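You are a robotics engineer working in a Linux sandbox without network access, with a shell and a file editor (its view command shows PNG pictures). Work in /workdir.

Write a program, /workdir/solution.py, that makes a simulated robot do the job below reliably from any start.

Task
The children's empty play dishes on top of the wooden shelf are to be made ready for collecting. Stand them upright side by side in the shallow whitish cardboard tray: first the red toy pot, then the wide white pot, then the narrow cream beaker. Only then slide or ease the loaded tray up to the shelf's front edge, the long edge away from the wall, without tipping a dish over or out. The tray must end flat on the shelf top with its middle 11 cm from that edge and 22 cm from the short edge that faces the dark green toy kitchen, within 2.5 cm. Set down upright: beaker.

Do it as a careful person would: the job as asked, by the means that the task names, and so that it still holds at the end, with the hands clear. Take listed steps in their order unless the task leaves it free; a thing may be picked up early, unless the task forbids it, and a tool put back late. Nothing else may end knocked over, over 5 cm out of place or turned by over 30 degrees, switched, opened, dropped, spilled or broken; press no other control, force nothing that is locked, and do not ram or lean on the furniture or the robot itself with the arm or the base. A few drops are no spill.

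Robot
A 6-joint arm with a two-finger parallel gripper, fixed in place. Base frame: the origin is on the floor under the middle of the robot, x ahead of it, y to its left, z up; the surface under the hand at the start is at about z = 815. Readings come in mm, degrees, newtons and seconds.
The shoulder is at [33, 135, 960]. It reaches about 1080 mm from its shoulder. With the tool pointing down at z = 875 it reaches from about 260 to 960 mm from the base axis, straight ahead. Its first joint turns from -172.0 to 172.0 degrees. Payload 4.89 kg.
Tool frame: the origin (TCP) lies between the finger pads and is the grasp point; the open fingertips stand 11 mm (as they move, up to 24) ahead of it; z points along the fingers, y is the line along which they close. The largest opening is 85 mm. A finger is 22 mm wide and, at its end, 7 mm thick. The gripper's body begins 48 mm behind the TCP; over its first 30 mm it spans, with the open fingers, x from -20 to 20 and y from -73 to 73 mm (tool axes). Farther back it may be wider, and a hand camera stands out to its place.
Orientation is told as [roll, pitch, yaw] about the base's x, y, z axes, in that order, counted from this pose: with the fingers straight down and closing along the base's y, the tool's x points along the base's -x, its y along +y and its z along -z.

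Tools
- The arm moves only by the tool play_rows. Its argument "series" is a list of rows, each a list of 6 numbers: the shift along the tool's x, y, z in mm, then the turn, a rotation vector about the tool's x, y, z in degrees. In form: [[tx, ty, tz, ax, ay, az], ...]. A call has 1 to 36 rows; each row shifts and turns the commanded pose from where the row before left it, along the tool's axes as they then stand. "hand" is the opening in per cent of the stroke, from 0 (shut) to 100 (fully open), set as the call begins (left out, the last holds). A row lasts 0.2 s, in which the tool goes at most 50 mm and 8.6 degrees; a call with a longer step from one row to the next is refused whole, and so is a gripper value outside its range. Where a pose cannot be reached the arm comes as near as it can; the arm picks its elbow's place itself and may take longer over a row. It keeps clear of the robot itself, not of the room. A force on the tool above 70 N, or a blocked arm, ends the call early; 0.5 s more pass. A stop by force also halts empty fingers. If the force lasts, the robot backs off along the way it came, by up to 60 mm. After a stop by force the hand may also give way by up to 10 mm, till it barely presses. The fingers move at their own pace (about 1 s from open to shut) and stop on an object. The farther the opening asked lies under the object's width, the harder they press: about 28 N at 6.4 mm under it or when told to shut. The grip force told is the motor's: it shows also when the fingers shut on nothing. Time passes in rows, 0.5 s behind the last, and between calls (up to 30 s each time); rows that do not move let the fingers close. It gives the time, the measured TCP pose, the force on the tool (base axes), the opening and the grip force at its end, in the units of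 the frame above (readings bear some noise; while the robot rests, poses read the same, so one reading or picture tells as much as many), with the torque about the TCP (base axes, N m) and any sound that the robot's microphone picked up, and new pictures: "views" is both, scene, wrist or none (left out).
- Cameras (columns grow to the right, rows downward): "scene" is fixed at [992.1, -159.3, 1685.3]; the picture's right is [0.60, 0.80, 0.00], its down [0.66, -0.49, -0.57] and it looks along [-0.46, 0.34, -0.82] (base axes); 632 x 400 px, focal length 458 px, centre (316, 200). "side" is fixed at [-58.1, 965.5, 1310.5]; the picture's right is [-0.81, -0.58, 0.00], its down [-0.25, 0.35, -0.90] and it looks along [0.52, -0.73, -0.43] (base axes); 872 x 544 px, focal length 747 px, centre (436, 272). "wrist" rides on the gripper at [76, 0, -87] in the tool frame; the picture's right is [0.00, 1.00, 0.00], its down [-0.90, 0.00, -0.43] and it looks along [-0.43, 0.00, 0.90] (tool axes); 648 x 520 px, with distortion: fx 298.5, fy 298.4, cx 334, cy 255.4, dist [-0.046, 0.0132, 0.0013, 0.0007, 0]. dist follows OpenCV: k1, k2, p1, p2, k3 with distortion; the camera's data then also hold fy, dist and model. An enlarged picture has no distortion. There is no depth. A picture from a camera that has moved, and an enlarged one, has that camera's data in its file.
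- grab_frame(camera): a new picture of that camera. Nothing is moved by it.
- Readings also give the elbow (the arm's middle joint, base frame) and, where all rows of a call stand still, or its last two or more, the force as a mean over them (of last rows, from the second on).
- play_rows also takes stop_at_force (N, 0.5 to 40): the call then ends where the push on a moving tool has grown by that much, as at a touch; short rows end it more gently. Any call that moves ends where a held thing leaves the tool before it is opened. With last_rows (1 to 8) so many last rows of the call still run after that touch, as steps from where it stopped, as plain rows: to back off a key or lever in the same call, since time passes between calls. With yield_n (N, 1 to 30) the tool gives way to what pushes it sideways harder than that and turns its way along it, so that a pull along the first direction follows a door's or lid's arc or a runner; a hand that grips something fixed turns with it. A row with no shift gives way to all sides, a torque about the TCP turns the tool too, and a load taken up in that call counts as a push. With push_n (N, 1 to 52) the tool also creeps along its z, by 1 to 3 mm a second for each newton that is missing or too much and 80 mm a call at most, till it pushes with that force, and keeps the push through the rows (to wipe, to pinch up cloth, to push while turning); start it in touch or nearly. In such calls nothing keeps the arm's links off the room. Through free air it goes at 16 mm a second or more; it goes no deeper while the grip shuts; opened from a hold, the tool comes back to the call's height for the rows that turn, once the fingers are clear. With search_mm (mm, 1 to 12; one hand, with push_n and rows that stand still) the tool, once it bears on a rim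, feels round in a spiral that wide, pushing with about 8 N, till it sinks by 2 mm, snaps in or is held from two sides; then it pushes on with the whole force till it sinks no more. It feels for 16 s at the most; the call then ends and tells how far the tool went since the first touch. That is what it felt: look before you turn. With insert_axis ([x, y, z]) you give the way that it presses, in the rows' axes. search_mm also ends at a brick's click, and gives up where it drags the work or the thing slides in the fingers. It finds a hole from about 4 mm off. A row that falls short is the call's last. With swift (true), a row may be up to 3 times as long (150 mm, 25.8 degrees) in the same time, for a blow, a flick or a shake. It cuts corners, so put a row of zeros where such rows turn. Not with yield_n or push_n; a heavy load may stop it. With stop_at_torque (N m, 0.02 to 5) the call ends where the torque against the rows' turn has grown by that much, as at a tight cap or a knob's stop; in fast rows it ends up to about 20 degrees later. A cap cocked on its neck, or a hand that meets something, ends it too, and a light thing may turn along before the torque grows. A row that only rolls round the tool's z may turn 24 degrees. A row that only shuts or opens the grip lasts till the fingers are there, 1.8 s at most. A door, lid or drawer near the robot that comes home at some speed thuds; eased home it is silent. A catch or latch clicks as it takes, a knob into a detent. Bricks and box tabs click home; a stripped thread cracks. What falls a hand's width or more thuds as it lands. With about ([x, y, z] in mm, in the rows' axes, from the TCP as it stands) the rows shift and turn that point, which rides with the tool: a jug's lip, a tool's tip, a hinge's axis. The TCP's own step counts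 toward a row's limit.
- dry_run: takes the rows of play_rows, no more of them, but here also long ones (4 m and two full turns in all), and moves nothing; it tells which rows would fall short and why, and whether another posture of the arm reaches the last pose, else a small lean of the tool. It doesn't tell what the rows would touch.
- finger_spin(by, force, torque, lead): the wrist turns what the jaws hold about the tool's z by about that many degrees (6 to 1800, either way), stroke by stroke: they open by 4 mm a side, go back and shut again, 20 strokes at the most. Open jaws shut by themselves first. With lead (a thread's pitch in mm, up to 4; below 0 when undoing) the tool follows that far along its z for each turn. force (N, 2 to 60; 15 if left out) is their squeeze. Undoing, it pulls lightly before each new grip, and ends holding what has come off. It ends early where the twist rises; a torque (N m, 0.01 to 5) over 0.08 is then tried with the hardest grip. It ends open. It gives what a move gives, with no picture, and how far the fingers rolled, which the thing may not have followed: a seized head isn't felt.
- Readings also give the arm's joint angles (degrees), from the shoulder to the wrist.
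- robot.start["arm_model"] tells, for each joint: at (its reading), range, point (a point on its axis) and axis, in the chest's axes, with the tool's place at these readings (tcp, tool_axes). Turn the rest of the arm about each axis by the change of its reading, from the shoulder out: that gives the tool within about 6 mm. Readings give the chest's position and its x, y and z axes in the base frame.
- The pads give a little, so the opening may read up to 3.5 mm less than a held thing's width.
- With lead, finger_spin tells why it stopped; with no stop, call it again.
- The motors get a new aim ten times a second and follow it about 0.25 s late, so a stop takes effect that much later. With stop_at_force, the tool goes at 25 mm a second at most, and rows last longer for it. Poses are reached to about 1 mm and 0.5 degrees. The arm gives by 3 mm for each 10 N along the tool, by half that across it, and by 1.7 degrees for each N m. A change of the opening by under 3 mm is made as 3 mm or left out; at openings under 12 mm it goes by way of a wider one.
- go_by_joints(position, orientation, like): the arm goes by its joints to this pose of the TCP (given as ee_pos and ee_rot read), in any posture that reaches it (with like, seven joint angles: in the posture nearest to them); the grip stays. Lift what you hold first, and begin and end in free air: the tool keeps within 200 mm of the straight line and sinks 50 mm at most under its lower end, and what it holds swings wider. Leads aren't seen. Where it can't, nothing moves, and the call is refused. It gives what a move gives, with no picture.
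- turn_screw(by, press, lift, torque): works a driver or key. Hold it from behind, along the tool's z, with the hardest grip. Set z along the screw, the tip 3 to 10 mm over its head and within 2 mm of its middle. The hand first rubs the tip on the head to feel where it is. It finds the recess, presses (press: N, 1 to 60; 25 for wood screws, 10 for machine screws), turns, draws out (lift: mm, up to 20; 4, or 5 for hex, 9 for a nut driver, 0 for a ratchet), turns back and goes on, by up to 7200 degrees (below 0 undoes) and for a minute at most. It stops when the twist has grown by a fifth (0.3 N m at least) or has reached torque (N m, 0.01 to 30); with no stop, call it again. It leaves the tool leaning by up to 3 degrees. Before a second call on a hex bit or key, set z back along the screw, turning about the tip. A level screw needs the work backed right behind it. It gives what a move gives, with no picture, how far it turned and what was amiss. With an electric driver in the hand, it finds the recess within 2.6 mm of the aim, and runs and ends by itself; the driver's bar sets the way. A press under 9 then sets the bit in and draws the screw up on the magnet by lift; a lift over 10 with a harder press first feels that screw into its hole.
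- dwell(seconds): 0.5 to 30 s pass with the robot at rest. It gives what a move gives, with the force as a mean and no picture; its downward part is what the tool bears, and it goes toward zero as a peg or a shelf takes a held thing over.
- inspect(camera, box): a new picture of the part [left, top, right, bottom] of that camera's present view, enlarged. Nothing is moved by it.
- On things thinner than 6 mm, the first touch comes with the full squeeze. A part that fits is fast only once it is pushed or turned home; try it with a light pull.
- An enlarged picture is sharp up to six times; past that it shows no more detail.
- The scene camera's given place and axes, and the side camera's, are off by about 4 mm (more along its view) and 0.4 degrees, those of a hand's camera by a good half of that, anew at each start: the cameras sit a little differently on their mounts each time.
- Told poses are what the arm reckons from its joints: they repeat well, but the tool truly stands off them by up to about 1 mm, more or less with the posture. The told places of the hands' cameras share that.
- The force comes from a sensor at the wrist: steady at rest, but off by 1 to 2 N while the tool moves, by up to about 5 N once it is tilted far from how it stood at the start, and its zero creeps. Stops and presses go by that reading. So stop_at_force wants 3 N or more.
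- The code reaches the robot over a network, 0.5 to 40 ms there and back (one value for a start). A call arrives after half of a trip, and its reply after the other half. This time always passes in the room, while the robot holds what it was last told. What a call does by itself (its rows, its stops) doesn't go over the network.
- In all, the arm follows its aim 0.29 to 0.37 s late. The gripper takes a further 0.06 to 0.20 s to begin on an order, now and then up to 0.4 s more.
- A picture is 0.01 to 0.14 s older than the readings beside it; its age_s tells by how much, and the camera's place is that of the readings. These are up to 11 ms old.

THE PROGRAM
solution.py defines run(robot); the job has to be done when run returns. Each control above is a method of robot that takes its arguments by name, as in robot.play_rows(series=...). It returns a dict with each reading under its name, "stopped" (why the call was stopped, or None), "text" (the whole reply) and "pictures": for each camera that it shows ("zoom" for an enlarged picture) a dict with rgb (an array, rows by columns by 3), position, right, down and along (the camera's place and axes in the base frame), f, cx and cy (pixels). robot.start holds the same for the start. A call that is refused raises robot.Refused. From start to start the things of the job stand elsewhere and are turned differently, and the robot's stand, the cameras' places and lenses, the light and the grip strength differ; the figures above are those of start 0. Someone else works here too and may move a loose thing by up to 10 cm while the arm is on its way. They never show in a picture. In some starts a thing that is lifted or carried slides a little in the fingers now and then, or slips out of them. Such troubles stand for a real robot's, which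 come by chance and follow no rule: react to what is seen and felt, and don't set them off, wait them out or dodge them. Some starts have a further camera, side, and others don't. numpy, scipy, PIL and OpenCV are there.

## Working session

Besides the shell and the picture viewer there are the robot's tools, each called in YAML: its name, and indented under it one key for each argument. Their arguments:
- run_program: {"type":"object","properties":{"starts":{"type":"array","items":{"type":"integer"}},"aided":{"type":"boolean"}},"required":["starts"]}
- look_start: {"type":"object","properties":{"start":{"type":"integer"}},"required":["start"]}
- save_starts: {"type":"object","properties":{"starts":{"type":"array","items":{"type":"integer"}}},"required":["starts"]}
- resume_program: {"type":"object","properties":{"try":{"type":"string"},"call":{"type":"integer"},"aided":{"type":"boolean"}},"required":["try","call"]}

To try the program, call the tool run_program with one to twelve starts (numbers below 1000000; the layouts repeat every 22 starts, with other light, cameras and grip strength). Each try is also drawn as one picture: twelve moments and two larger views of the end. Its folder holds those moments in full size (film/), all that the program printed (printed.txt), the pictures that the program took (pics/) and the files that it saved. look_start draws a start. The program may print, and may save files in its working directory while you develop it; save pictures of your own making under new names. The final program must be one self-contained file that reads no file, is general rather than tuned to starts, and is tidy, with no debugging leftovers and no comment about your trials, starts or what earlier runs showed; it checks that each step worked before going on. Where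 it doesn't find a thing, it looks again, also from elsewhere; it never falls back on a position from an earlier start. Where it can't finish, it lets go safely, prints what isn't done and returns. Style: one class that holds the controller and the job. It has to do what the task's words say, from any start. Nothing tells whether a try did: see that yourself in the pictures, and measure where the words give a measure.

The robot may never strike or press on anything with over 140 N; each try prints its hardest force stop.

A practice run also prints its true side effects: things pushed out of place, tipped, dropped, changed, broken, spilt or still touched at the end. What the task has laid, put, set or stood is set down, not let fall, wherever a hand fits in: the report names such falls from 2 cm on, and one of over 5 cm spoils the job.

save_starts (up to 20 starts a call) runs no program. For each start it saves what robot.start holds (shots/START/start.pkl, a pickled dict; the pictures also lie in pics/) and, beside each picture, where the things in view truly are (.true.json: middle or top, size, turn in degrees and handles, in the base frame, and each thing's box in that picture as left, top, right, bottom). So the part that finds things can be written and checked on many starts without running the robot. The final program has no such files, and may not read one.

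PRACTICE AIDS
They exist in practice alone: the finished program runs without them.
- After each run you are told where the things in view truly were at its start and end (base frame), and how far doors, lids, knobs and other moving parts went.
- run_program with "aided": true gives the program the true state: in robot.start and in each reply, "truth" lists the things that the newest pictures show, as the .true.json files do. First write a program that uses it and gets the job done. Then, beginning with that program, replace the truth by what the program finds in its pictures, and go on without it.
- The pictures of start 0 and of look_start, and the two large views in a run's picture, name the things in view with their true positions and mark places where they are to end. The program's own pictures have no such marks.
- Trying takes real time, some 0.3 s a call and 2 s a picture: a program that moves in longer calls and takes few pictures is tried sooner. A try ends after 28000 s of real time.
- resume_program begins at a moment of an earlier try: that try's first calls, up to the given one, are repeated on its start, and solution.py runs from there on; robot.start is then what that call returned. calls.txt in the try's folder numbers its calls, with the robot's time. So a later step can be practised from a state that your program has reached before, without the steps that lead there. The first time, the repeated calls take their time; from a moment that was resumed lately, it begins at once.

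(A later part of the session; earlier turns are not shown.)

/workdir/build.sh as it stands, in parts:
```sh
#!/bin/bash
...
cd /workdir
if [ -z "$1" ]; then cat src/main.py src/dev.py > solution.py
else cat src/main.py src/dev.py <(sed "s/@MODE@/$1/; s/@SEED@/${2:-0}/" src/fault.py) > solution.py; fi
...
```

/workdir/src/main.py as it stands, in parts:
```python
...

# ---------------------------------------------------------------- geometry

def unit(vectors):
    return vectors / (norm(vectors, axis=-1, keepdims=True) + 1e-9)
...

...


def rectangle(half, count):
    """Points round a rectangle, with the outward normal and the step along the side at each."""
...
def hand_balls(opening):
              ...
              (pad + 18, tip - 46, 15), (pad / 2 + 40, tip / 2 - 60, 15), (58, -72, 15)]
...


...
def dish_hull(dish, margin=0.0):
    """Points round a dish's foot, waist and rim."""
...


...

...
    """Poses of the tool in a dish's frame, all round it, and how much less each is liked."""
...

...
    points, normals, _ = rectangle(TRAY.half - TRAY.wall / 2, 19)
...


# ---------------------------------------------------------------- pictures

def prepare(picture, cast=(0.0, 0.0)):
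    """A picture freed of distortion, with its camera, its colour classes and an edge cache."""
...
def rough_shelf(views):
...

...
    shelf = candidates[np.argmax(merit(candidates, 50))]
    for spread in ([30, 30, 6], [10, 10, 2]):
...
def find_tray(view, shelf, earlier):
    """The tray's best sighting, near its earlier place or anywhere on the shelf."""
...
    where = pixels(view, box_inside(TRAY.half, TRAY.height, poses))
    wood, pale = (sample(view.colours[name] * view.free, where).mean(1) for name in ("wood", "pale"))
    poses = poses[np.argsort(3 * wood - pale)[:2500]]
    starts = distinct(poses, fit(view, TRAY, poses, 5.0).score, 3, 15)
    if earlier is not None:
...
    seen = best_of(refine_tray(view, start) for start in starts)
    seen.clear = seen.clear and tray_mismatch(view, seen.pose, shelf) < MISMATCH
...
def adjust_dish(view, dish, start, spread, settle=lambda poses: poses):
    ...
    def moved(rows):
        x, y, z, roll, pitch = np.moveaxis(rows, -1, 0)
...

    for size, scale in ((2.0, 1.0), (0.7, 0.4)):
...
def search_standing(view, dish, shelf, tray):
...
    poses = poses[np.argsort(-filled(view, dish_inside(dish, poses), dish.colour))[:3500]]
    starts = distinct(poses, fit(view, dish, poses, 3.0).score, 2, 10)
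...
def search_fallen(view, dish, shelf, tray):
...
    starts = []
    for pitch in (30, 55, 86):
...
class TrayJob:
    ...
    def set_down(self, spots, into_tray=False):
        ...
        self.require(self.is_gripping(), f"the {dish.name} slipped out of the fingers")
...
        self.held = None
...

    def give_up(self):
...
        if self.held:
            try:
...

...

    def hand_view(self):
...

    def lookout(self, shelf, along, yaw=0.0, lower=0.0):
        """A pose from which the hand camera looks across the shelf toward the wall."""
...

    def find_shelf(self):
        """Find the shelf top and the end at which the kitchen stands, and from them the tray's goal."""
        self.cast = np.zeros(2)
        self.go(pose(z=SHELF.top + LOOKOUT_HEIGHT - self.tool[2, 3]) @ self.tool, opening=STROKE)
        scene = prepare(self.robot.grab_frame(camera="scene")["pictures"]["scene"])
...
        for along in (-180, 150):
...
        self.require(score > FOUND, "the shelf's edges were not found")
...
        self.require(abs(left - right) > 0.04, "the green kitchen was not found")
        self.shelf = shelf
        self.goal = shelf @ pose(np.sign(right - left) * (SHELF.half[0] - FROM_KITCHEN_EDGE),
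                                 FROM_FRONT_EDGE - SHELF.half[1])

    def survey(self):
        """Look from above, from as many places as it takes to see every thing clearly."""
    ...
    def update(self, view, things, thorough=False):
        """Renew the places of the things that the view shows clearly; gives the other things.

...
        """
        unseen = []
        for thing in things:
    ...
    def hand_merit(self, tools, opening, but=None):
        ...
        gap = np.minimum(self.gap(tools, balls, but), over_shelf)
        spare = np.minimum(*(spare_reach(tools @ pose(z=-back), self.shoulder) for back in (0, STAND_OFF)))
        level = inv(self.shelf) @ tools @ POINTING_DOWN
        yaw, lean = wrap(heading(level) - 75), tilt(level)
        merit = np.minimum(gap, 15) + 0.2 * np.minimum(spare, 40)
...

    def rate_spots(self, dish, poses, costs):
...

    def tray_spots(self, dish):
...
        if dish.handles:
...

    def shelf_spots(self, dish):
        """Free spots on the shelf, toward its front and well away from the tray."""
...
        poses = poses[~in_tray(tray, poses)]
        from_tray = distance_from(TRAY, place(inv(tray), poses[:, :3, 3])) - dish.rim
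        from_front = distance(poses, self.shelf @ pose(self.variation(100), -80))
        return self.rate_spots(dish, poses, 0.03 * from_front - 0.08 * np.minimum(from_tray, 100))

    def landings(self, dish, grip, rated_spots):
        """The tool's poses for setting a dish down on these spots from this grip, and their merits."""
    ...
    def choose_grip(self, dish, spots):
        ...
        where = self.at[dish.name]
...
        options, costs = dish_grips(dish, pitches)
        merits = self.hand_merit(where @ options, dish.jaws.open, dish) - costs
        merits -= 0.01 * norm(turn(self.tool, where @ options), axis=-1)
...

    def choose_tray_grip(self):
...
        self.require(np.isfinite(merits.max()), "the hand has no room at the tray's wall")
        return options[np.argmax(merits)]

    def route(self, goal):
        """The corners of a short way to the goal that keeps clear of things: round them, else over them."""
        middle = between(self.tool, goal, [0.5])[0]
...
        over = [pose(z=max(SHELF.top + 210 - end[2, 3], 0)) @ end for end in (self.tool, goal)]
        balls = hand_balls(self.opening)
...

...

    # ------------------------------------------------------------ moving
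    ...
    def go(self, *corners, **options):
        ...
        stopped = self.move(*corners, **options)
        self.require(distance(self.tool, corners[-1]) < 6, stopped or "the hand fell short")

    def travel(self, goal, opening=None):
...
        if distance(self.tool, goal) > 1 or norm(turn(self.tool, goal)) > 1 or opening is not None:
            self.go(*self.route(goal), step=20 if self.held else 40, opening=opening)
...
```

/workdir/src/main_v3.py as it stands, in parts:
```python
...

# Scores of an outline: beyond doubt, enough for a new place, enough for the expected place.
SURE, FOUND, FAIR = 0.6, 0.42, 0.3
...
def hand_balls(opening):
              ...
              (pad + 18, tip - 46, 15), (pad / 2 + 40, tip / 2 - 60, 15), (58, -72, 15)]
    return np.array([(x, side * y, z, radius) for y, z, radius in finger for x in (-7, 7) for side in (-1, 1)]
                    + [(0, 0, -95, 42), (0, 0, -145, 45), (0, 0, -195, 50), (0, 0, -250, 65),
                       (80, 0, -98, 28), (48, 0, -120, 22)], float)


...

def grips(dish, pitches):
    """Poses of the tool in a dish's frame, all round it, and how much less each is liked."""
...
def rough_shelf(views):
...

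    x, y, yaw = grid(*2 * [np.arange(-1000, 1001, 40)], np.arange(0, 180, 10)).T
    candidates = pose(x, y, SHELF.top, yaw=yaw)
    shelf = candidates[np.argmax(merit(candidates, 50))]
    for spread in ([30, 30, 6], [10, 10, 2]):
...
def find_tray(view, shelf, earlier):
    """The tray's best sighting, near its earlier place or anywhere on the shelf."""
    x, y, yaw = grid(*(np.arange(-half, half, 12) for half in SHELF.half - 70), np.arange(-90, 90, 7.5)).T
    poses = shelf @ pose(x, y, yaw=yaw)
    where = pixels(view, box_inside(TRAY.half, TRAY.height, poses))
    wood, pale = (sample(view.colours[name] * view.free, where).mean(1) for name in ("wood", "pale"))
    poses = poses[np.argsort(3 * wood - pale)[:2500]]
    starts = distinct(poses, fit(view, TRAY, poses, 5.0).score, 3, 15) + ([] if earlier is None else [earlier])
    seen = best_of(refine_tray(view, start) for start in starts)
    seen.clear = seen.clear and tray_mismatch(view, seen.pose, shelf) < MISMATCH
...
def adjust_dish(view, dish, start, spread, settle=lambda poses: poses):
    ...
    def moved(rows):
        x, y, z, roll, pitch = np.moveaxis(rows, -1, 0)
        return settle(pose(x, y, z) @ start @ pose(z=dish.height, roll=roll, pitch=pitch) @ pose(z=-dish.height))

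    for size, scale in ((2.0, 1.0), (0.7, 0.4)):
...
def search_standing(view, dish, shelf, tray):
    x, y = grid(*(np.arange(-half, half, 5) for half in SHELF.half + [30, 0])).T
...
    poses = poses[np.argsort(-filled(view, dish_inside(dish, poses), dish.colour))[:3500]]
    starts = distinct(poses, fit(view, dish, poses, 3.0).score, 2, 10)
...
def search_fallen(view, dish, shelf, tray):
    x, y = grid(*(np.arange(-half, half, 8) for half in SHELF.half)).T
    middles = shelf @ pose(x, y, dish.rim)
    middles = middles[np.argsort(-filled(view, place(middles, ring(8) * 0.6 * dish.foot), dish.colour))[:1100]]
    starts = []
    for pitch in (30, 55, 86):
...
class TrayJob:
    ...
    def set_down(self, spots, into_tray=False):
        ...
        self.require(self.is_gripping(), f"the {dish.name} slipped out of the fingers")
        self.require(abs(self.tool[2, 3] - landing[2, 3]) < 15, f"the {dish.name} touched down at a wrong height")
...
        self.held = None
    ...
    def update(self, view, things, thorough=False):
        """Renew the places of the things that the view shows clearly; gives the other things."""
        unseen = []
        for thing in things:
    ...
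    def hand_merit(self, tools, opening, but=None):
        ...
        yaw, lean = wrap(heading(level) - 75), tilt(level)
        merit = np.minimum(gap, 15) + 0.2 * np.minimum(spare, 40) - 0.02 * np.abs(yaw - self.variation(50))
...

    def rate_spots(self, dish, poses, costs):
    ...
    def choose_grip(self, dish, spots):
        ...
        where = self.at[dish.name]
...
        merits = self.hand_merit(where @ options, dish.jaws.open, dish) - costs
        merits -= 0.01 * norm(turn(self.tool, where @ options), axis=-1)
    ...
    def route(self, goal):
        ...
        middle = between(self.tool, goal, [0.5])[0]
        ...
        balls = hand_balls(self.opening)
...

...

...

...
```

```bash
cd /workdir && cp src/main.py src/main_v3.py && python - <<'EOF'
s=open('src/main.py').read()
def sub(a,b):
    global s
    assert s.count(a)==1,(a,s.count(a))
    s=s.replace(a,b)
def block(start,end,new):
    global s
    assert s.count(start)==1,start
    a=s.index(start); b=s.index(end,a); s=s[:a]+new+s[b:]

block('# Scores of an outline','\n\n# ---------------------------------------------------------------- geometry','''HANDLE_X
SURE, FOUND, FAIR = 0.6, 0.42, 0.3  # outline scores: beyond doubt, for a new place, for the expected place
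UPRIGHT, ON_SIDE = 12.0, 55.0       # tilts under which a dish stands and over which it lies
SLANT = 1.1                         # tangent of the flattest line of sight that is trusted
MOVED = 12.0                        # shift from which a thing counts as moved
MISMATCH = 8                        # wrong points round the tray's outline from which it counts as moved
STAND_OFF = 130.0                   # how far back the hand pauses before a grip and after letting go
CARRY_HEIGHT = 46.0                 # of a carried dish's foot over the shelf, just above the tray's wall
LOOKOUT_HEIGHT = 360.0              # of the TCP over the shelf, for a view of all things
TOLERANCE = 10.0                    # between the tray's middle and its goal
ROUNDS = 16                         # steps and retries before giving up
'''.replace('HANDLE_X\n',''))

sub('''def rectangle(half, count):''','''def raster(half, step, yaws=(0,)):
    """Level poses a step apart over a rectangle round the origin, each at all these yaws."""
    lines = [step * np.arange(-count, count + 1) for count in np.floor_divide(half, step)]
    x, y, yaw = grid(*lines, yaws).T
    return pose(x, y, yaw=yaw)


def rectangle(half, count):''')
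sub('''    x, y, yaw = grid(*2 * [np.arange(-1000, 1001, 40)], np.arange(0, 180, 10)).T
    candidates = pose(x, y, SHELF.top, yaw=yaw)
''','''    candidates = pose(z=SHELF.top) @ raster([1000, 1000], 40, np.arange(0, 180, 10))
''')
sub('''    x, y, yaw = grid(*(np.arange(-half, half, 12) for half in SHELF.half - 70), np.arange(-90, 90, 7.5)).T
    poses = shelf @ pose(x, y, yaw=yaw)
''','''    poses = shelf @ raster(SHELF.half - 70, 12, np.arange(-90, 90, 7.5))
''')
sub('''    starts = distinct(poses, fit(view, TRAY, poses, 5.0).score, 3, 15) + ([] if earlier is None else [earlier])
''','''    starts = distinct(poses, fit(view, TRAY, poses, 5.0).score, 3, 15)
    if earlier is not None:
        starts.append(earlier)
''')
sub('''    x, y = grid(*(np.arange(-half, half, 5) for half in SHELF.half + [30, 0])).T
    poses = settled(dish, shelf @ pose(x, y), tray)
''','''    """The best sighting of a dish standing anywhere on the shelf."""
    poses = settled(dish, shelf @ raster(SHELF.half + [30, 0], 5), tray)
''')
sub('''    x, y = grid(*(np.arange(-half, half, 8) for half in SHELF.half)).T
    middles = shelf @ pose(x, y, dish.rim)
    middles = middles[np.argsort(-filled(view, place(middles, ring(8) * 0.6 * dish.foot), dish.colour))[:1100]]
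''','''    """The best sighting of a dish leaning or lying anywhere on the shelf."""
    middles = shelf @ pose(z=dish.rim) @ raster(SHELF.half, 8)
    shares = filled(view, place(middles, ring(8) * 0.6 * dish.foot), dish.colour)
    middles = middles[np.argsort(-shares)[:1100]]
''')
sub('''        return settle(pose(x, y, z) @ start @ pose(z=dish.height, roll=roll, pitch=pitch) @ pose(z=-dish.height))
''','''        sway = pose(z=dish.height, roll=roll, pitch=pitch) @ pose(z=-dish.height)
        return settle(pose(x, y, z) @ start @ sway)
''')
sub('''    """Points round a dish's foot, waist and rim."""
    return np.vstack([ring(24) * (dish.foot + share * (dish.rim - dish.foot) + margin) + share * dish.height * UP
                      for share in (0.0, 0.5, 1.0)])
''','''    """Points round a dish's foot, waist and rim."""
    levels = np.linspace((dish.foot + margin, 0.0), (dish.rim + margin, dish.height), 3)
    return np.vstack([ring(24) * radius + z * UP for radius, z in levels])
''')
sub('''    return np.array([(x, side * y, z, radius) for y, z, radius in finger for x in (-7, 7) for side in (-1, 1)]
                    + [(0, 0, -95, 42), (0, 0, -145, 45), (0, 0, -195, 50), (0, 0, -250, 65),
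                       (80, 0, -98, 28), (48, 0, -120, 22)], float)
''','''    fingers = [(x, side * y, z, radius) for y, z, radius in finger for x in (-7, 7) for side in (-1, 1)]
    body = [(0, 0, -95, 42), (0, 0, -145, 45), (0, 0, -195, 50), (0, 0, -250, 65)]
    camera = [(80, 0, -98, 28), (48, 0, -120, 22)]
    return np.array(fingers + body + camera, float)
''')
sub('''        self.require(abs(self.tool[2, 3] - landing[2, 3]) < 15, f"the {dish.name} touched down at a wrong height")
''','''        self.require(abs(self.tool[2, 3] - landing[2, 3]) < 15, f"the {dish.name} did not land properly")
''')
block('    def hand_view(self):','    def lookout(','''    def snapshot(self):
        """A new picture from the hand camera, and the parts of the hand that stand in its way."""
        picture = self.robot.grab_frame(camera="wrist")["pictures"]["wrist"]
        return picture, [place(self.tool, part) for part in hand_parts(self.opening)]

    def hand_view(self):
        picture, hand = self.snapshot()
        return covered(prepare(picture, self.cast), hand)

''')
block('    def find_shelf(self):','    def survey(','''    def find_shelf(self):
        """Find the shelf top and the end at which the kitchen stands, and from them the tray's goal."""
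        self.cast = np.zeros(2)
        self.go(pose(z=SHELF.top + LOOKOUT_HEIGHT - self.tool[2, 3]) @ self.tool, opening=STROKE)
        scene = prepare(self.robot.grab_frame(camera="scene")["pictures"]["scene"])
        shelf = rough_shelf([scene, self.hand_view()])
        snapshots = []
        for along in (-180, 150):
            self.move(self.lookout(shelf, along, yaw=self.variation(20)))
            snapshots.append(self.snapshot())
        self.cast = colour_cast([covered(prepare(picture), hand) for picture, hand in snapshots], shelf)
        views = [covered(prepare(picture, self.cast), hand) for picture, hand in snapshots]
        shelf, score = exact_shelf(views, rough_shelf(views))
        self.require(score > FOUND, "the shelf's edges were not found")
        left, right = (max(green_beyond(view, shelf, end) for view in views) for end in (-1, 1))
        self.require(abs(left - right) > 0.04, "the green kitchen was not found")
        self.shelf = shelf
        self.goal = shelf @ pose(np.sign(right - left) * (SHELF.half[0] - FROM_KITCHEN_EDGE),
                                 FROM_FRONT_EDGE - SHELF.half[1])

''')
sub('''        """Renew the places of the things that the view shows clearly; gives the other things."""
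''','''        """Renew the places of the things that the view shows clearly; gives the other things.

        A thorough look also searches for fallen dishes and for things whose last place is out of view.
        """
''')
sub('''        merit = np.minimum(gap, 15) + 0.2 * np.minimum(spare, 40) - 0.02 * np.abs(yaw - self.variation(50))
        return np.where((gap > 1) & (spare > 0) & (np.abs(yaw) < 88) & (lean < 66), merit - 0.1 * lean, -np.inf)
''','''        merit = np.minimum(gap, 15) + 0.2 * np.minimum(spare, 40)
        merit -= 0.1 * lean + 0.02 * np.abs(yaw - self.variation(50))
        return np.where((gap > 1) & (spare > 0) & (np.abs(yaw) < 88) & (lean < 66), merit, -np.inf)
''')
block('    def tray_spots(self, dish):','    def landings(','''    def tray_spots(self, dish):
        """Free spots in the tray, near the dish's own slot, with any handles across the tray."""
        poses = raster(TRAY.half - dish.foot - 8, 10, np.arange(0, 360, 15))
        costs = 0.12 * distance(poses, pose(*dish.slot))
        if dish.handles:
            costs += 0.1 * np.abs(wrap(heading(poses) - 80, 180))
        return self.rate_spots(dish, self.at[TRAY.name] @ poses, costs)

    def shelf_spots(self, dish):
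        """Free spots on the shelf, toward its front and well away from the tray."""
        tray, poses = self.at[TRAY.name], self.shelf @ raster(SHELF.half - 75, 30, np.arange(0, 360, 15))
        poses = poses[~in_tray(tray, poses)]
        from_tray = distance_from(TRAY, place(inv(tray), poses[:, :3, 3])) - dish.rim
        from_front = distance(poses, self.shelf @ pose(self.variation(100), -80))
        return self.rate_spots(dish, poses, 0.03 * from_front - 0.08 * np.minimum(from_tray, 100))

''')
sub('''        options, costs = grips(dish, [0] if tilt(where) < UPRIGHT else [-62, -50, -40, -20, 0, 20, 40, 50, 62])
''','''        pitches = [0] if tilt(where) < UPRIGHT else [-62, -50, -40, -20, 0, 20, 40, 50, 62]
        options, costs = grips(dish, pitches)
''')
block('    def choose_tray_grip(self):','    def route(','''    def choose_tray_grip(self):
        """A pinch of the tray's wall, clear of the dishes, best in the middle of the front wall."""
        options, costs = tray_grips()
        merits = self.hand_merit(self.at[TRAY.name] @ options, PINCH.open, TRAY) - costs
        merits[np.isinf(self.hand_merit(self.goal @ options, PINCH.open, TRAY))] = -np.inf
        self.require(np.isfinite(merits.max()), "the hand has no room at the tray's wall")
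        return options[np.argmax(merits)]

''')
sub('def grips(dish, pitches):','def dish_grips(dish, pitches):')
sub('= grips(dish, pitches)','= dish_grips(dish, pitches)')
sub('''

# ---------------------------------------------------------------- pictures''','''

def tray_grips():
    """Poses of the tool in the tray's frame, astride its walls, and how much less each is liked."""
    points, normals, _ = rectangle(TRAY.half - TRAY.wall / 2, 19)
    clear_of_corners = (np.abs(points[:, :2]) < TRAY.half - 35).any(1)
    points, normals = points[clear_of_corners], normals[clear_of_corners]
    yaws = np.degrees(np.arctan2(normals[:, 1], normals[:, 0])) + [[-90], [90]]
    poses = pose(points[:, 0], points[:, 1], TRAY.height + 2, yaw=yaws) @ POINTING_DOWN
    off_middle = norm(np.cross(points, normals), axis=1)
    return poses.reshape(-1, 4, 4), np.tile(0.05 * off_middle + 0.03 * points[:, 1], 2)


# ---------------------------------------------------------------- pictures''')
sub('''        x, y = grid(*(np.linspace(-half, half, count) for half, count in zip(SHELF.half - 55, (12, 7)))).T
        shifts = (self.shelf @ pose(x, y) - middle)[:, :2, 3]
''','''        shifts = (self.shelf @ raster(SHELF.half - 55, 55) - middle)[:, :2, 3]
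''')
sub('''        routes = [[goal], [*over, goal]] + [[pose(*shift) @ middle, goal] for shift in shifts]
        costs = np.array([cost(corners) for corners in routes])
        costs[1] += 900 * bool(self.held)
        costs[2:] += 30
        return routes[np.argmin(costs)]
''','''        routes = [(0, [goal]), (900 if self.held else 0, [*over, goal])]
        routes += [(30, [pose(*shift) @ middle, goal]) for shift in shifts]
        return min(routes, key=lambda route: route[0] + cost(route[1]))[1]
''')
sub('''f"the hand fell short ({stopped})")''','''stopped or "the hand fell short")''')
sub('''    def travel(self, goal, opening=None):
''','''    def travel(self, goal, opening=None):
        """Go to a pose by a route that keeps clear of things, more gently with a dish in the hand."""
''')
sub('''    def give_up(self):
''','''    def give_up(self):
        """Set down whatever is still held, and tell what is left to do."""
''')
open('src/main.py','w').write(s)
EOF
awk 'length>110{print FILENAME": "FNR": "length}' src/main.py; python -m pyflakes src/main.py 2>&1 | head; sed -n 1,62p src/main.py; ./build.sh
```

```text
src/main.py: 893: 111
python3.13: No module named pyflakes
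"""Load three play dishes into the cardboard tray, then slide the tray to the shelf's front edge.

Lengths are in mm and angles in degrees. A pose is a 4 x 4 matrix in the base frame; the origin
of a dish or of the tray is the middle of its underside. The shelf's pose lies in the middle of
its top, with y toward the wall. Things are found by fitting their outlines to the hand camera's
pictures, and are looked at again before and after every step.
"""
from types import SimpleNamespace as Record

import cv2
import numpy as np
from numpy.linalg import inv, norm
from scipy.spatial.transform import Rotation

UP = np.array([0.0, 0.0, 1.0])
POINTING_DOWN = np.diag([-1.0, 1.0, -1.0, 1.0])
STROKE = 85.0

# The wrist's centre lies "hand" behind the TCP, "link" from the forearm's end and "aside" of the
# plane in which upper arm and forearm stretch to "reach".
ARM = Record(hand=242.0, link=100.0, aside=134.0, reach=805.0)

# Finger openings: on the way in, when gripping and when letting go.
PINCH = Record(open=30.0, shut=0.0, loose=22.0)
SPAN = Record(open=85.0, shut=50.0, loose=78.0)

# Colours as (log red/green, log green/blue) under neutral light.
COLOURS = {"wood": (0.29, 0.47), "red": (0.62, 0.19), "cream": (0.14, 0.37), "pale": (0.02, 0.13)}

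SHELF = Record(half=np.array([388.0, 229.0]), top=815.0)
TRAY = Record(name="tray", half=np.array([146.0, 106.0]), height=32.0, wall=3.2, floor=4.0, jaws=PINCH)
FROM_KITCHEN_EDGE, FROM_FRONT_EDGE = 220.0, 110.0

# rim, foot and handles are radii; floor is the inner radius and height. A dish is gripped
# "aside" of its axis and "depth" under its rim, with the hand leaning to match its taper.
RED = Record(name="red toy pot", colour="red", rim=47.0, foot=43.0, height=50.0, wall=3.8,
             floor=(42.0, 9.0), handles=66.0, jaws=PINCH, aside=43.5, depth=2.0, lean=5.0,
             slot=(80.0, -30.0))
WHITE = Record(name="white pot", colour="pale", rim=47.7, foot=43.5, height=70.0, wall=4.2,
               floor=(41.5, 9.0), handles=0.0, jaws=PINCH, aside=43.5, depth=2.0, lean=2.5,
               slot=(-20.0, 20.0))
BEAKER = Record(name="cream beaker", colour="cream", rim=30.5, foot=23.0, height=85.0, wall=3.9,
                floor=(21.0, 5.0), handles=0.0, jaws=SPAN, aside=0.0, depth=15.0, lean=0.0,
                slot=(-100.0, -40.0))
DISHES = (RED, WHITE, BEAKER)
THINGS = (TRAY, *DISHES)
HANDLE = Record(half_width=11.0, depth=7.0)

SURE, FOUND, FAIR = 0.6, 0.42, 0.3  # outline scores: beyond doubt, for a new place, for the expected place
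UPRIGHT, ON_SIDE = 12.0, 55.0       # tilts under which a dish stands and over which it lies
SLANT = 1.1                         # tangent of the flattest line of sight that is trusted
MOVED = 12.0                        # shift from which a thing counts as moved
MISMATCH = 8                        # wrong points round the tray's outline from which it counts as moved
STAND_OFF = 130.0                   # how far back the hand pauses before a grip and after letting go
CARRY_HEIGHT = 46.0                 # of a carried dish's foot over the shelf, just above the tray's wall
LOOKOUT_HEIGHT = 360.0              # of the TCP over the shelf, for a view of all things
TOLERANCE = 10.0                    # between the tray's middle and its goal
ROUNDS = 16                         # steps and retries before giving up


# ---------------------------------------------------------------- geometry
```

run_program:
  starts: [1049,1018,1030,1009,1015,1008,1042,1021,1054,1016,1053,1044]
  aided: true

```text
start 1049: the program ran to its end; ended at 141 s after 76 calls; force stops 0; side effects: none; picture: runs/015_start1049/film.png
truly, at the start (base frame, mm): toy pot middle [718.0, 74.0, 840.0], turned 161.0 degrees; white pairs tray middle [879.0, 272.0, 831.0], turned -45.0 degrees; white oil pot middle [516.0, 219.0, 850.0], turned -38.0 degrees; white beaker middle [632.0, 412.0, 858.0], turned -3.0 degrees; pine shelf top top [613.0, 377.0, 815.0], turned -45.0 degrees
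truly, at the end (base frame, mm): toy pot middle [435.0, 333.0, 844.0], turned -135.0 degrees; white pairs tray middle [412.0, 414.0, 831.0], turned -45.0 degrees; white oil pot middle [415.0, 438.0, 854.0], turned 19.0 degrees; white beaker middle [316.0, 452.0, 862.0], turned 4.0 degrees; pine shelf top top [613.0, 377.0, 815.0], turned -45.0 degrees
Done: the dishes stand in the tray, and the tray is at the front edge.

start 1018: the program ran to its end; ended at 137 s after 76 calls; force stops 0; side effects: none; picture: runs/015_start1018/film.png
truly, at the start (base frame, mm): toy pot middle [682.0, 91.0, 840.0], turned -142.0 degrees; white pairs tray middle [821.0, 268.0, 831.0], turned -45.0 degrees; white oil pot middle [559.0, 184.0, 850.0], turned -114.0 degrees; white beaker middle [509.0, 333.0, 858.0], turned -156.0 degrees; pine shelf top top [578.0, 413.0, 815.0], turned -45.0 degrees
truly, at the end (base frame, mm): toy pot middle [417.0, 369.0, 844.0], turned -147.0 degrees; white pairs tray middle [379.0, 448.0, 831.0], turned -45.0 degrees; white oil pot middle [384.0, 476.0, 854.0], turned -111.0 degrees; white beaker middle [281.0, 490.0, 862.0], turned -153.0 degrees; pine shelf top top [578.0, 413.0, 815.0], turned -45.0 degrees
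Done: the dishes stand in the tray, and the tray is at the front edge.

start 1030: the program ran to its end; ended at 138 s after 75 calls; force stops 0; side effects: none; picture: runs/015_start1030/film.png
truly, at the start (base frame, mm): toy pot middle [717.0, -39.0, 840.0], turned 115.0 degrees; white pairs tray middle [858.0, 194.0, 831.0], turned -45.0 degrees; white oil pot middle [544.0, 132.0, 850.0], turned 96.0 degrees; white beaker middle [616.0, 330.0, 858.0], turned -90.0 degrees; pine shelf top top [613.0, 306.0, 815.0], turned -45.0 degrees
truly, at the end (base frame, mm): toy pot middle [448.0, 262.0, 844.0], turned 29.0 degrees; white pairs tray middle [413.0, 341.0, 831.0], turned -45.0 degrees; white oil pot middle [414.0, 370.0, 854.0], turned 98.0 degrees; white beaker middle [312.0, 384.0, 862.0], turned -90.0 degrees; pine shelf top top [613.0, 306.0, 815.0], turned -45.0 degrees
Done: the dishes stand in the tray, and the tray is at the front edge.

start 1009: the program ran to its end; ended at 126 s after 75 calls; force stops 0; side effects: none; picture: runs/015_start1009/film.png
truly, at the start (base frame, mm): toy pot middle [680.0, 194.0, 840.0], turned 35.0 degrees; white pairs tray middle [756.0, 401.0, 831.0], turned -45.0 degrees; white oil pot middle [590.0, 308.0, 850.0], turned 41.0 degrees; white beaker middle [510.0, 449.0, 858.0], turned -90.0 degrees; pine shelf top top [613.0, 377.0, 815.0], turned -45.0 degrees
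truly, at the end (base frame, mm): toy pot middle [429.0, 345.0, 844.0], turned 34.0 degrees; white pairs tray middle [406.0, 413.0, 831.0], turned -45.0 degrees; white oil pot middle [404.0, 442.0, 854.0], turned 53.0 degrees; white beaker middle [312.0, 450.0, 862.0], turned -93.0 degrees; pine shelf top top [613.0, 377.0, 815.0], turned -45.0 degrees
Done: the dishes stand in the tray, and the tray is at the front edge.

start 1015: the program ran to its end; ended at 130 s after 73 calls; force stops 0; side effects: none; picture: runs/015_start1015/film.png
truly, at the start (base frame, mm): toy pot middle [642.0, 204.0, 840.0], turned 125.0 degrees; white pairs tray middle [786.0, 376.0, 831.0], turned -45.0 degrees; white oil pot middle [489.0, 325.0, 850.0], turned -149.0 degrees; white beaker middle [540.0, 451.0, 858.0], turned 62.0 degrees; pine shelf top top [613.0, 448.0, 815.0], turned -45.0 degrees
truly, at the end (base frame, mm): toy pot middle [455.0, 399.0, 844.0], turned -150.0 degrees; white pairs tray middle [413.0, 482.0, 831.0], turned -45.0 degrees; white oil pot middle [419.0, 508.0, 854.0], turned -117.0 degrees; white beaker middle [317.0, 521.0, 862.0], turned 61.0 degrees; pine shelf top top [613.0, 448.0, 815.0], turned -45.0 degrees
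Done: the dishes stand in the tray, and the tray is at the front edge.

start 1008: the program ran to its end; ended at 138 s after 75 calls; force stops 0; side effects: none; picture: runs/015_start1008/film.png
truly, at the start (base frame, mm): toy pot middle [717.0, -39.0, 840.0], turned 115.0 degrees; white pairs tray middle [858.0, 194.0, 831.0], turned -45.0 degrees; white oil pot middle [544.0, 132.0, 850.0], turned 96.0 degrees; white beaker middle [616.0, 330.0, 858.0], turned -90.0 degrees; pine shelf top top [613.0, 306.0, 815.0], turned -45.0 degrees
truly, at the end (base frame, mm): toy pot middle [444.0, 256.0, 844.0], turned 26.0 degrees; white pairs tray middle [410.0, 339.0, 831.0], turned -45.0 degrees; white oil pot middle [408.0, 365.0, 854.0], turned 94.0 degrees; white beaker middle [310.0, 381.0, 862.0], turned -91.0 degrees; pine shelf top top [613.0, 306.0, 815.0], turned -45.0 degrees
Done: the dishes stand in the tray, and the tray is at the front edge.

start 1042: the program ran to its end; ended at 143 s after 81 calls; force stops 0; side effects: none; picture: runs/015_start1042/film.png
truly, at the start (base frame, mm): toy pot middle [733.0, 92.0, 840.0], turned -174.0 degrees; white pairs tray middle [826.0, 328.0, 831.0], turned -45.0 degrees; white oil pot middle [583.0, 203.0, 850.0], turned -45.0 degrees; white beaker middle [537.0, 311.0, 858.0], turned -168.0 degrees; pine shelf top top [613.0, 377.0, 815.0], turned -45.0 degrees
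truly, at the end (base frame, mm): toy pot middle [450.0, 335.0, 844.0], turned -150.0 degrees; white pairs tray middle [411.0, 414.0, 831.0], turned -45.0 degrees; white oil pot middle [414.0, 444.0, 854.0], turned -62.0 degrees; white beaker middle [311.0, 457.0, 862.0], turned -169.0 degrees; pine shelf top top [613.0, 377.0, 815.0], turned -45.0 degrees
Setback: the red toy pot has moved.
Done: the dishes stand in the tray, and the tray is at the front edge.

start 1021: the program ran to its end; ended at 136 s after 75 calls; force stops 0; side effects: none; picture: runs/015_start1021/film.png
truly, at the start (base frame, mm): toy pot middle [723.0, 80.0, 840.0], turned 168.0 degrees; white pairs tray middle [841.0, 261.0, 831.0], turned -45.0 degrees; white oil pot middle [590.0, 266.0, 850.0], turned 132.0 degrees; white beaker middle [524.0, 360.0, 858.0], turned -89.0 degrees; pine shelf top top [613.0, 377.0, 815.0], turned -45.0 degrees
truly, at the end (base frame, mm): toy pot middle [438.0, 329.0, 844.0], turned -152.0 degrees; white pairs tray middle [409.0, 409.0, 831.0], turned -45.0 degrees; white oil pot middle [403.0, 439.0, 854.0], turned 75.0 degrees; white beaker middle [308.0, 453.0, 862.0], turned -105.0 degrees; pine shelf top top [613.0, 377.0, 815.0], turned -45.0 degrees
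Done: the dishes stand in the tray, and the tray is at the front edge.

start 1054: the program ran to its end; ended at 125 s after 75 calls; force stops 0; side effects: none; picture: runs/015_start1054/film.png
truly, at the start (base frame, mm): toy pot middle [666.0, 51.0, 840.0], turned 10.0 degrees; white pairs tray middle [703.0, 328.0, 831.0], turned -45.0 degrees; white oil pot middle [446.0, 231.0, 850.0], turned 3.0 degrees; white beaker middle [392.0, 351.0, 858.0], turned 127.0 degrees; pine shelf top top [578.0, 342.0, 815.0], turned -45.0 degrees
truly, at the end (base frame, mm): toy pot middle [404.0, 292.0, 844.0], turned 24.0 degrees; white pairs tray middle [370.0, 375.0, 831.0], turned -45.0 degrees; white oil pot middle [368.0, 397.0, 854.0], turned -16.0 degrees; white beaker middle [271.0, 415.0, 862.0], turned 126.0 degrees; pine shelf top top [578.0, 342.0, 815.0], turned -45.0 degrees
Done: the dishes stand in the tray, and the tray is at the front edge.

start 1016: the program ran to its end; ended at 126 s after 74 calls; force stops 0; side effects: none; picture: runs/015_start1016/film.png
truly, at the start (base frame, mm): toy pot middle [699.0, 114.0, 840.0], turned -65.0 degrees; white pairs tray middle [719.0, 360.0, 831.0], turned -45.0 degrees; white oil pot middle [501.0, 286.0, 850.0], turned 102.0 degrees; white beaker middle [527.0, 523.0, 858.0], turned -125.0 degrees; pine shelf top top [648.0, 342.0, 815.0], turned -45.0 degrees
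truly, at the end (base frame, mm): toy pot middle [487.0, 303.0, 844.0], turned -150.0 degrees; white pairs tray middle [449.0, 381.0, 831.0], turned -45.0 degrees; white oil pot middle [451.0, 411.0, 854.0], turned 104.0 degrees; white beaker middle [347.0, 426.0, 862.0], turned -125.0 degrees; pine shelf top top [648.0, 342.0, 815.0], turned -45.0 degrees
Done: the dishes stand in the tray, and the tray is at the front edge.

start 1053: the program ran to its end; ended at 123 s after 74 calls; force stops 0; side effects: none; picture: runs/015_start1053/film.png
truly, at the start (base frame, mm): toy pot middle [680.0, 194.0, 840.0], turned 35.0 degrees; white pairs tray middle [756.0, 401.0, 831.0], turned -45.0 degrees; white oil pot middle [590.0, 308.0, 850.0], turned 40.0 degrees; white beaker middle [511.0, 448.0, 858.0], turned -90.0 degrees; pine shelf top top [613.0, 377.0, 815.0], turned -45.0 degrees
truly, at the end (base frame, mm): toy pot middle [431.0, 345.0, 844.0], turned 33.0 degrees; white pairs tray middle [411.0, 410.0, 831.0], turned -46.0 degrees; white oil pot middle [417.0, 448.0, 854.0], turned 52.0 degrees; white beaker middle [314.0, 453.0, 862.0], turned -92.0 degrees; pine shelf top top [613.0, 377.0, 815.0], turned -45.0 degrees
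Done: the dishes stand in the tray, and the tray is at the front edge.

start 1044: the program ran to its end; ended at 133 s after 74 calls; force stops 0; side effects: none; picture: runs/015_start1044/film.png
truly, at the start (base frame, mm): toy pot middle [652.0, 165.0, 840.0], turned 134.0 degrees; white pairs tray middle [752.0, 380.0, 831.0], turned -45.0 degrees; white oil pot middle [543.0, 276.0, 850.0], turned 95.0 degrees; white beaker middle [437.0, 414.0, 858.0], turned 81.0 degrees; pine shelf top top [648.0, 412.0, 815.0], turned -45.0 degrees
truly, at the end (base frame, mm): toy pot middle [482.0, 360.0, 844.0], turned -152.0 degrees; white pairs tray middle [443.0, 443.0, 831.0], turned -45.0 degrees; white oil pot middle [444.0, 467.0, 854.0], turned 94.0 degrees; white beaker middle [348.0, 484.0, 862.0], turned 81.0 degrees; pine shelf top top [648.0, 412.0, 815.0], turned -45.0 degrees
Done: the dishes stand in the tray, and the tray is at the front edge.
```

```bash
cd /workdir && export OMP_NUM_THREADS=1; python res.py 'runs/015*' | cut -c1-170; python - <<'EOF'
import sys; sys.argv=['x']
from tr import *
for d in sorted(glob.glob('runs/015*')):
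    L=pickle.load(open(d+'/log.pkl','rb')); S=[tpose(t) for x in L for t in x.get('truth') or [] if 'top' in t and 'shelf' in t['name']][0]
    o=[]
    for i in (4,6):
        e=inv(S)@pose(*L[i]['ee_pos'],*L[i]['ee_rot']); o.append(f"({e[0,3]:.0f},{e[1,3]:.0f}) h{heading(e):.0f}")
    print(d[-4:],*o,end=' | ')
EOF
```

```text
015_start1008 tray 1,-1 0° | 83,-35,4 t0 | -20,17,4 t0 | -100,-41,4 t0 gap 20.0 conf [0.62, 0.62] mism 0 calls 76 cpu 28.
015_start1009 tray -4,-2 0° | 64,-32,4 t0 | -22,19,4 t0 | -93,-40,4 t0 gap 17.8 conf [0.68, 0.7] mism 0 calls 76 cpu 27.
015_start1015 tray 3,2 0° | 88,-29,4 t0 | -14,23,4 t0 | -95,-40,4 t0 gap 24.9 conf [0.63, 0.64] mism 0 calls 74 cpu 27.
015_start1016 tray -0,6 0° | 82,-28,4 t0 | -20,23,4 t0 | -104,-40,4 t0 gap 22.5 conf [0.69, 0.72] mism 0 calls 75 cpu 27.
015_start1018 tray 3,3 0° | 83,-29,4 t0 | -16,23,4 t0 | -99,-40,4 t0 gap 24.2 conf [0.7, 0.74] mism 0 calls 77 cpu 30.
015_start1021 tray 1,-3 0° | 77,-36,4 t0 | -25,17,4 t0 | -103,-40,4 t0 gap 22.8 conf [0.66, 0.69] mism 1 calls 76 cpu 27.
015_start1030 tray 2,2 0° | 81,-31,4 t0 | -20,21,4 t0 | -102,-41,4 t0 gap 22.2 conf [0.62, 0.69] mism 0 calls 76 cpu 28.
015_start1042 tray -1,2 0° | 83,-28,4 t0 | -19,23,4 t0 | -101,-40,4 t0 gap 27.8 conf [0.01, 0.69] mism 1 calls 82 cpu 33.
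015_start1044 tray 1,-4 0° | 86,-31,4 t0 | -16,18,4 t0 | -96,-38,4 t0 gap 19.3 conf [0.62, 0.65] mism 0 calls 75 cpu 29.
015_start1049 tray -0,3 0° | 74,-41,4 t0 | -15,19,4 t0 | -95,-41,4 t0 gap 29.1 conf [0.7, 0.74] mism 0 calls 77 cpu 29.
015_start1053 tray 2,-1 -1° | 61,-31,4 t0 | -23,31,4 t0 | -98,-40,4 t0 gap 19.3 conf [0.64, 0.66] mism 0 calls 75 cpu 29.
015_start1054 tray -2,-5 0° | 83,-35,4 t0 | -17,14,4 t0 | -98,-42,4 t0 gap 16.4 conf [0.56, 0.6] mism 0 calls 76 cpu 28.
1008 (-202,-86) h86 (128,-106) h86 | 1009 (-214,-129) h82 (114,-175) h82 | 1015 (-173,-92) h91 (159,-87) h91 | 1016 (-220,-85) h90 (110,-84) h90 | 1018 (-175,-80) h91 (152,-74) h91 | 1021 (-282,-87) h74 (36,-181) h74 | 1030 (-307,-86) h90 (23,-86) h90 | 1042 (-182,-85) h89 (148,-94) h89 | 1044 (-183,-84) h88 (147,-96) h88 | 1049 (-402,-87) h88 (-74,-97) h88 | 1053 (-176,-87) h91 (153,-82) h91 | 1054 (-180,-80) h90 (151,-78) h90 | 
```

View /workdir/runs/015_start1015/film.png

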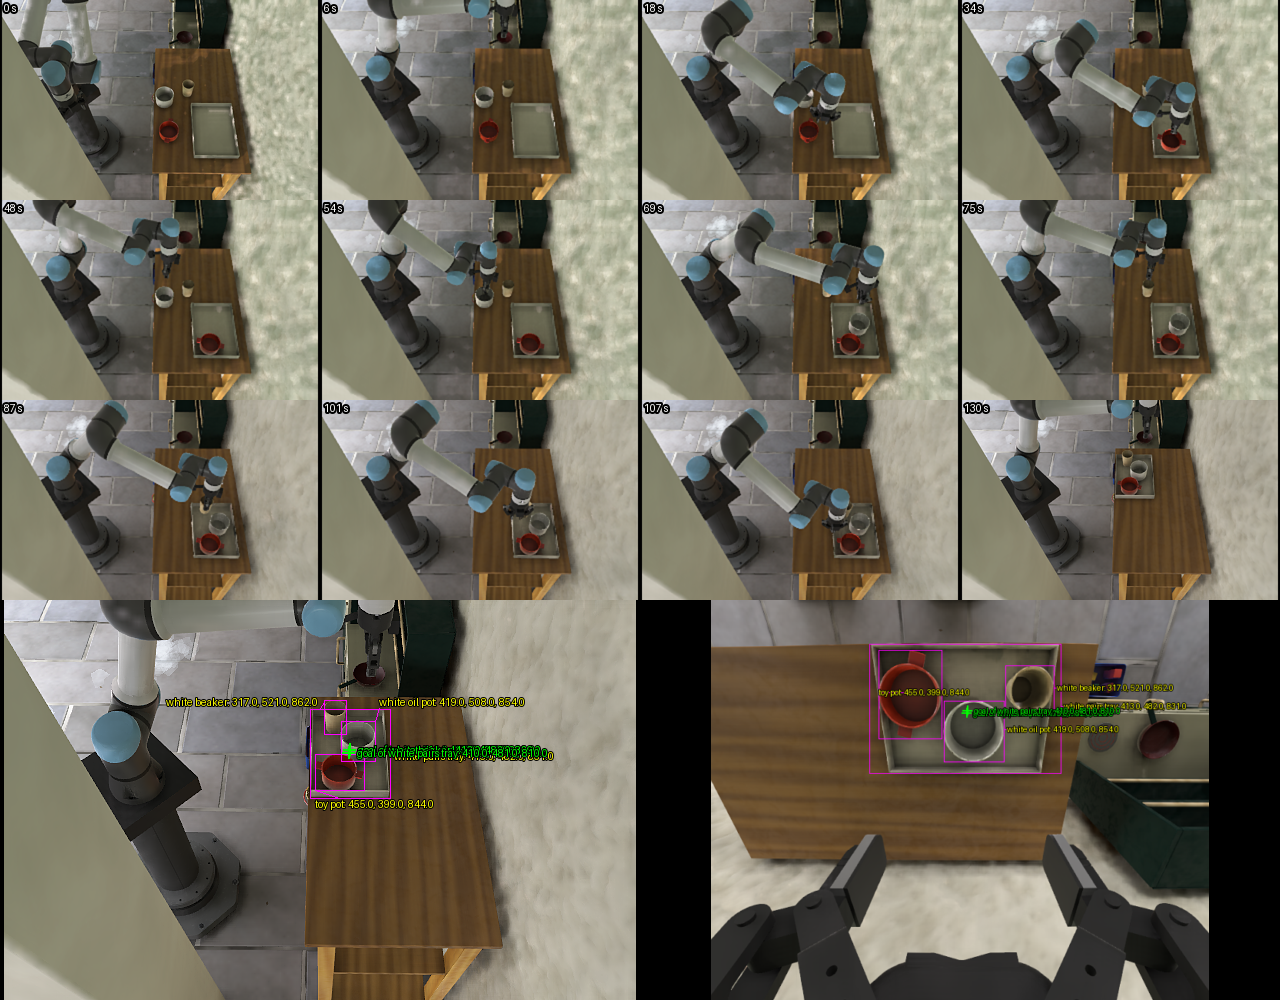

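```bash
cd /workdir && export OMP_NUM_THREADS=1; python - <<'EOF'
import sys; sys.argv=['x']
from tr import *
R=[]
for d in sorted(glob.glob('runs/015*')+glob.glob('runs/011*')+glob.glob('runs/010*')+glob.glob('runs/009*')+glob.glob('runs/008*')):
    L=pickle.load(open(d+'/log.pkl','rb')); C=[];B=[]
    for i,x in enumerate(L):
        if 'state' in x and x['state']['shelf'] is not None and x['state']['tool'][2,3]>1100:
            j=job_at(L,i); v=j.hand_view(); C.append(colour_cast([v],j.shelf)); B.append(x['pictures']['wrist']['rgb'].mean())
    C=np.array(C); R.append((round(float(np.abs(C).max()),2),d[5:],(C*100).round().astype(int).tolist()[:7],np.round(B[:7]).astype(int).tolist()))
R.sort(reverse=True)
for r in R[:7]: print(r)
print([r for r in R if '1015' in r[1]], np.median([r[0] for r in R]))
EOF
```

```text
(0.08, '011_start28', [[0, 0], [0, 1], [0, -1], [0, 0], [1, 1], [1, 1], [1, 1]], [101, 99, 111, 109, 98, 101, 101])
(0.08, '008_start28', [[0, 0], [0, 0], [0, 0], [0, 1], [1, 2], [-2, -8]], [101, 109, 99, 106, 97, 94])
(0.07, '008_start37', [[0, 1], [0, 2], [0, 2], [1, 3], [-2, -7]], [113, 106, 108, 103, 84])
(0.06, '015_start1042', [[0, 0], [0, 0], [0, 1], [1, 2], [1, 2], [-2, -6]], [124, 123, 119, 111, 112, 87])
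(0.06, '010_start14', [[0, 0], [0, 0], [0, -2], [0, 0], [1, 1], [1, 2], [-2, -6]], [120, 109, 122, 113, 107, 109, 96])
(0.06, '010_start13', [[0, 1], [0, 1], [-1, -1], [0, 1], [0, 2], [1, 3], [-2, -6]], [107, 107, 104, 113, 102, 101, 88])
(0.06, '008_start33', [[0, 0], [0, 1], [0, 2], [1, 3], [-3, -6]], [115, 119, 108, 106, 101])
[(0.04, '015_start1015', [[0, -1], [0, 1], [1, 3], [3, 2], [1, -4]], [114, 108, 96, 102, 90])] 0.04
```

```bash
cd /workdir && python - <<'EOF'
s=open('src/main.py').read()
a='''        shelf = rough_shelf([scene, self.hand_view()])
'''
assert s.count(a)==1
s=s.replace(a,'''        self.move(self.lookout(rough_shelf([scene, self.hand_view()]), 0))
        shelf = rough_shelf([scene, self.hand_view()])
''')
a='''        spare = np.minimum(*(spare_reach(tools @ pose(z=-back), self.shoulder) for back in (0, STAND_OFF)))
'''
assert s.count(a)==1
s=s.replace(a,'''        drawn_back = tools @ pose(z=-STAND_OFF)
        spare = np.minimum(spare_reach(tools, self.shoulder), spare_reach(drawn_back, self.shoulder))
''')
open('src/main.py','w').write(s)
EOF
awk 'length>110{print FNR": "$0}' src/main.py; sed -n '/^class TrayJob/,/# -* seeing/p' src/main.py; ./build.sh drop 7
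```

```text
894:         return [(thing, self.at[thing.name]) for thing in things if thing is not but and thing.name in self.at]
class TrayJob:
    """Surveys the shelf, does the next step that is due, and repeats that till all is done.

    A step that doesn't go as expected raises RuntimeError; the hand then backs off and the
    next round starts from what is really there.
    """

    def __init__(self, robot):
        self.robot = robot
        self.read(robot.start)
        self.shoulder = np.add(robot.start["chest position"], robot.start["arm_model"]["point"][0])
        self.cast = np.zeros(2)
        self.shelf = self.goal = None
        self.at = {}
        self.held = None
        self.jaws = SPAN
        self.setbacks = 0
        self.undone = "finding the shelf, loading the dishes and sliding the tray"

    # ------------------------------------------------------------ the job

    def run(self):
        for _ in range(ROUNDS):
            try:
                if not self.next_step():
                    print("Done: the dishes stand in the tray, and the tray is at the front edge.")
                    return
            except (RuntimeError, self.robot.Refused) as trouble:
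                print(f"Setback: {trouble}.")
                self.setbacks += 1
                self.back_off()
        self.give_up()

    def next_step(self):
        """Look at the shelf and do the step that is due; False if none is left."""
        if self.goal is None:
            self.find_shelf()
        if self.held:
            self.set_down(self.shelf_spots)
        self.survey()
        waiting = [dish for dish in DISHES if not self.is_loaded(dish)]
        self.undone = ", ".join([f"loading the {dish.name}" for dish in waiting] + ["sliding the tray"])
        if waiting:
            self.load(waiting[0])
        elif distance(self.at[TRAY.name], self.goal) > TOLERANCE:
            self.slide_tray()
        else:
            return False
        return True

    def is_loaded(self, dish):
        where = self.at[dish.name]
        return tilt(where) < UPRIGHT and in_tray(self.at[TRAY.name], where, dish.foot - 8)

    def load(self, dish):
        """Stand a dish in the tray; one that has fallen over is first stood on the shelf."""
        into_tray = tilt(self.at[dish.name]) < UPRIGHT
        spots = self.tray_spots if into_tray else self.shelf_spots
        grip = self.grasp(dish, lambda: self.choose_grip(dish, spots))
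        seen = adjust_dish(self.hand_view(), dish, self.tool @ inv(grip), [3, 3, 3, 4, 4])
        self.held = Record(dish=dish, gripped=inv(grip), pose=inv(grip), seen=inv(self.tool) @ seen.pose)
        del self.at[dish.name]
        self.go(self.at_carry_height(self.tool), step=9)
        self.watch_held()
        self.set_down(spots, into_tray)

    def set_down(self, spots, into_tray=False):
        """Carry the held dish low to the best of the spots, lower it till it touches, and let go."""
        dish = self.held.dish
        self.travel(self.at_carry_height(self.choose_landing(spots)))
        view = self.watch_held()
        if into_tray:
            self.confirm(TRAY, view)
        landing = self.choose_landing(spots)
        self.travel(self.at_carry_height(landing))
        self.move(pose(z=-18) @ landing, step=4, stop_at_force=4)
        self.require(self.is_gripping(), f"the {dish.name} slipped out of the fingers")
        self.require(abs(self.tool[2, 3] - landing[2, 3]) < 15, f"the {dish.name} did not land properly")
        self.at[dish.name] = settled(dish, self.tool @ self.held.pose, self.at[TRAY.name])
        self.held = None
        self.let_go()

    def at_carry_height(self, tool):
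        """The tool's pose raised or lowered till the held dish just clears the tray's wall."""
        lowest = place(tool @ self.held.pose, dish_hull(self.held.dish))[:, 2].min()
        return pose(z=SHELF.top + CARRY_HEIGHT - lowest) @ tool

    def slide_tray(self):
        """Pinch the tray's wall and draw the tray over the shelf top to its goal."""
        grip = self.grasp(TRAY, self.choose_tray_grip)
        start = self.tool @ inv(grip)
        start = pose(start[0, 3], start[1, 3], SHELF.top, yaw=heading(start))
        shift = self.goal @ inv(start)
        self.go(shift @ self.tool, step=12, stop_at_force=20)
        self.require(self.is_gripping(), "the tray slipped out of the fingers")
        self.at = {name: shift @ where for name, where in self.at.items()}
        self.let_go()

    def grasp(self, thing, choose_grip):
        """Close in on a thing by stages, looking at each, and grip it; gives the tool's pose in its frame."""
        self.travel(self.at[thing.name] @ choose_grip() @ pose(z=-STAND_OFF), opening=thing.jaws.open)
        self.jaws = thing.jaws
        view = self.hand_view()
        self.update(view, DISHES)
        self.confirm(thing, view)
        grip = choose_grip()
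        self.travel(self.at[thing.name] @ grip @ pose(z=-38))
        grasp = self.confirm(thing, self.hand_view()) @ self.at[thing.name] @ grip
        self.go(grasp @ pose(z=-36), grasp, step=10, stop_at_force=6)
        self.confirm(thing, self.hand_view())
        self.set_opening(thing.jaws.shut)
        self.require(self.is_gripping(), f"the fingers missed the {thing.name}")
        return grip

    def let_go(self):
        self.set_opening(self.jaws.loose)
        self.go(self.tool @ pose(z=-STAND_OFF), step=20)

    def back_off(self):
        """After a setback: keep a held dish low; otherwise loosen the fingers and rise clear."""
        if self.held and self.is_gripping():
            self.move(self.at_carry_height(self.tool), step=9)
            return
        self.held = None
        if self.opening < self.jaws.loose - 3:
            self.set_opening(self.jaws.loose)
        rise = SHELF.top + 190 - self.tool[2, 3]
        if rise > 0:
            self.move(self.tool @ pose(z=-rise), step=15)

    def give_up(self):
        """Set down whatever is still held, and tell what is left to do."""
        if self.held:
            try:
                self.set_down(self.shelf_spots)
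            except (RuntimeError, self.robot.Refused):
                self.move(pose(z=-2 * CARRY_HEIGHT) @ self.tool, step=4, stop_at_force=4)
                self.held = None
                self.back_off()
        print(f"Not done: {self.undone}.")

    @staticmethod
    def require(condition, trouble):
        if not condition:
            raise RuntimeError(trouble)

    # ------------------------------------------------------------ seeing
```

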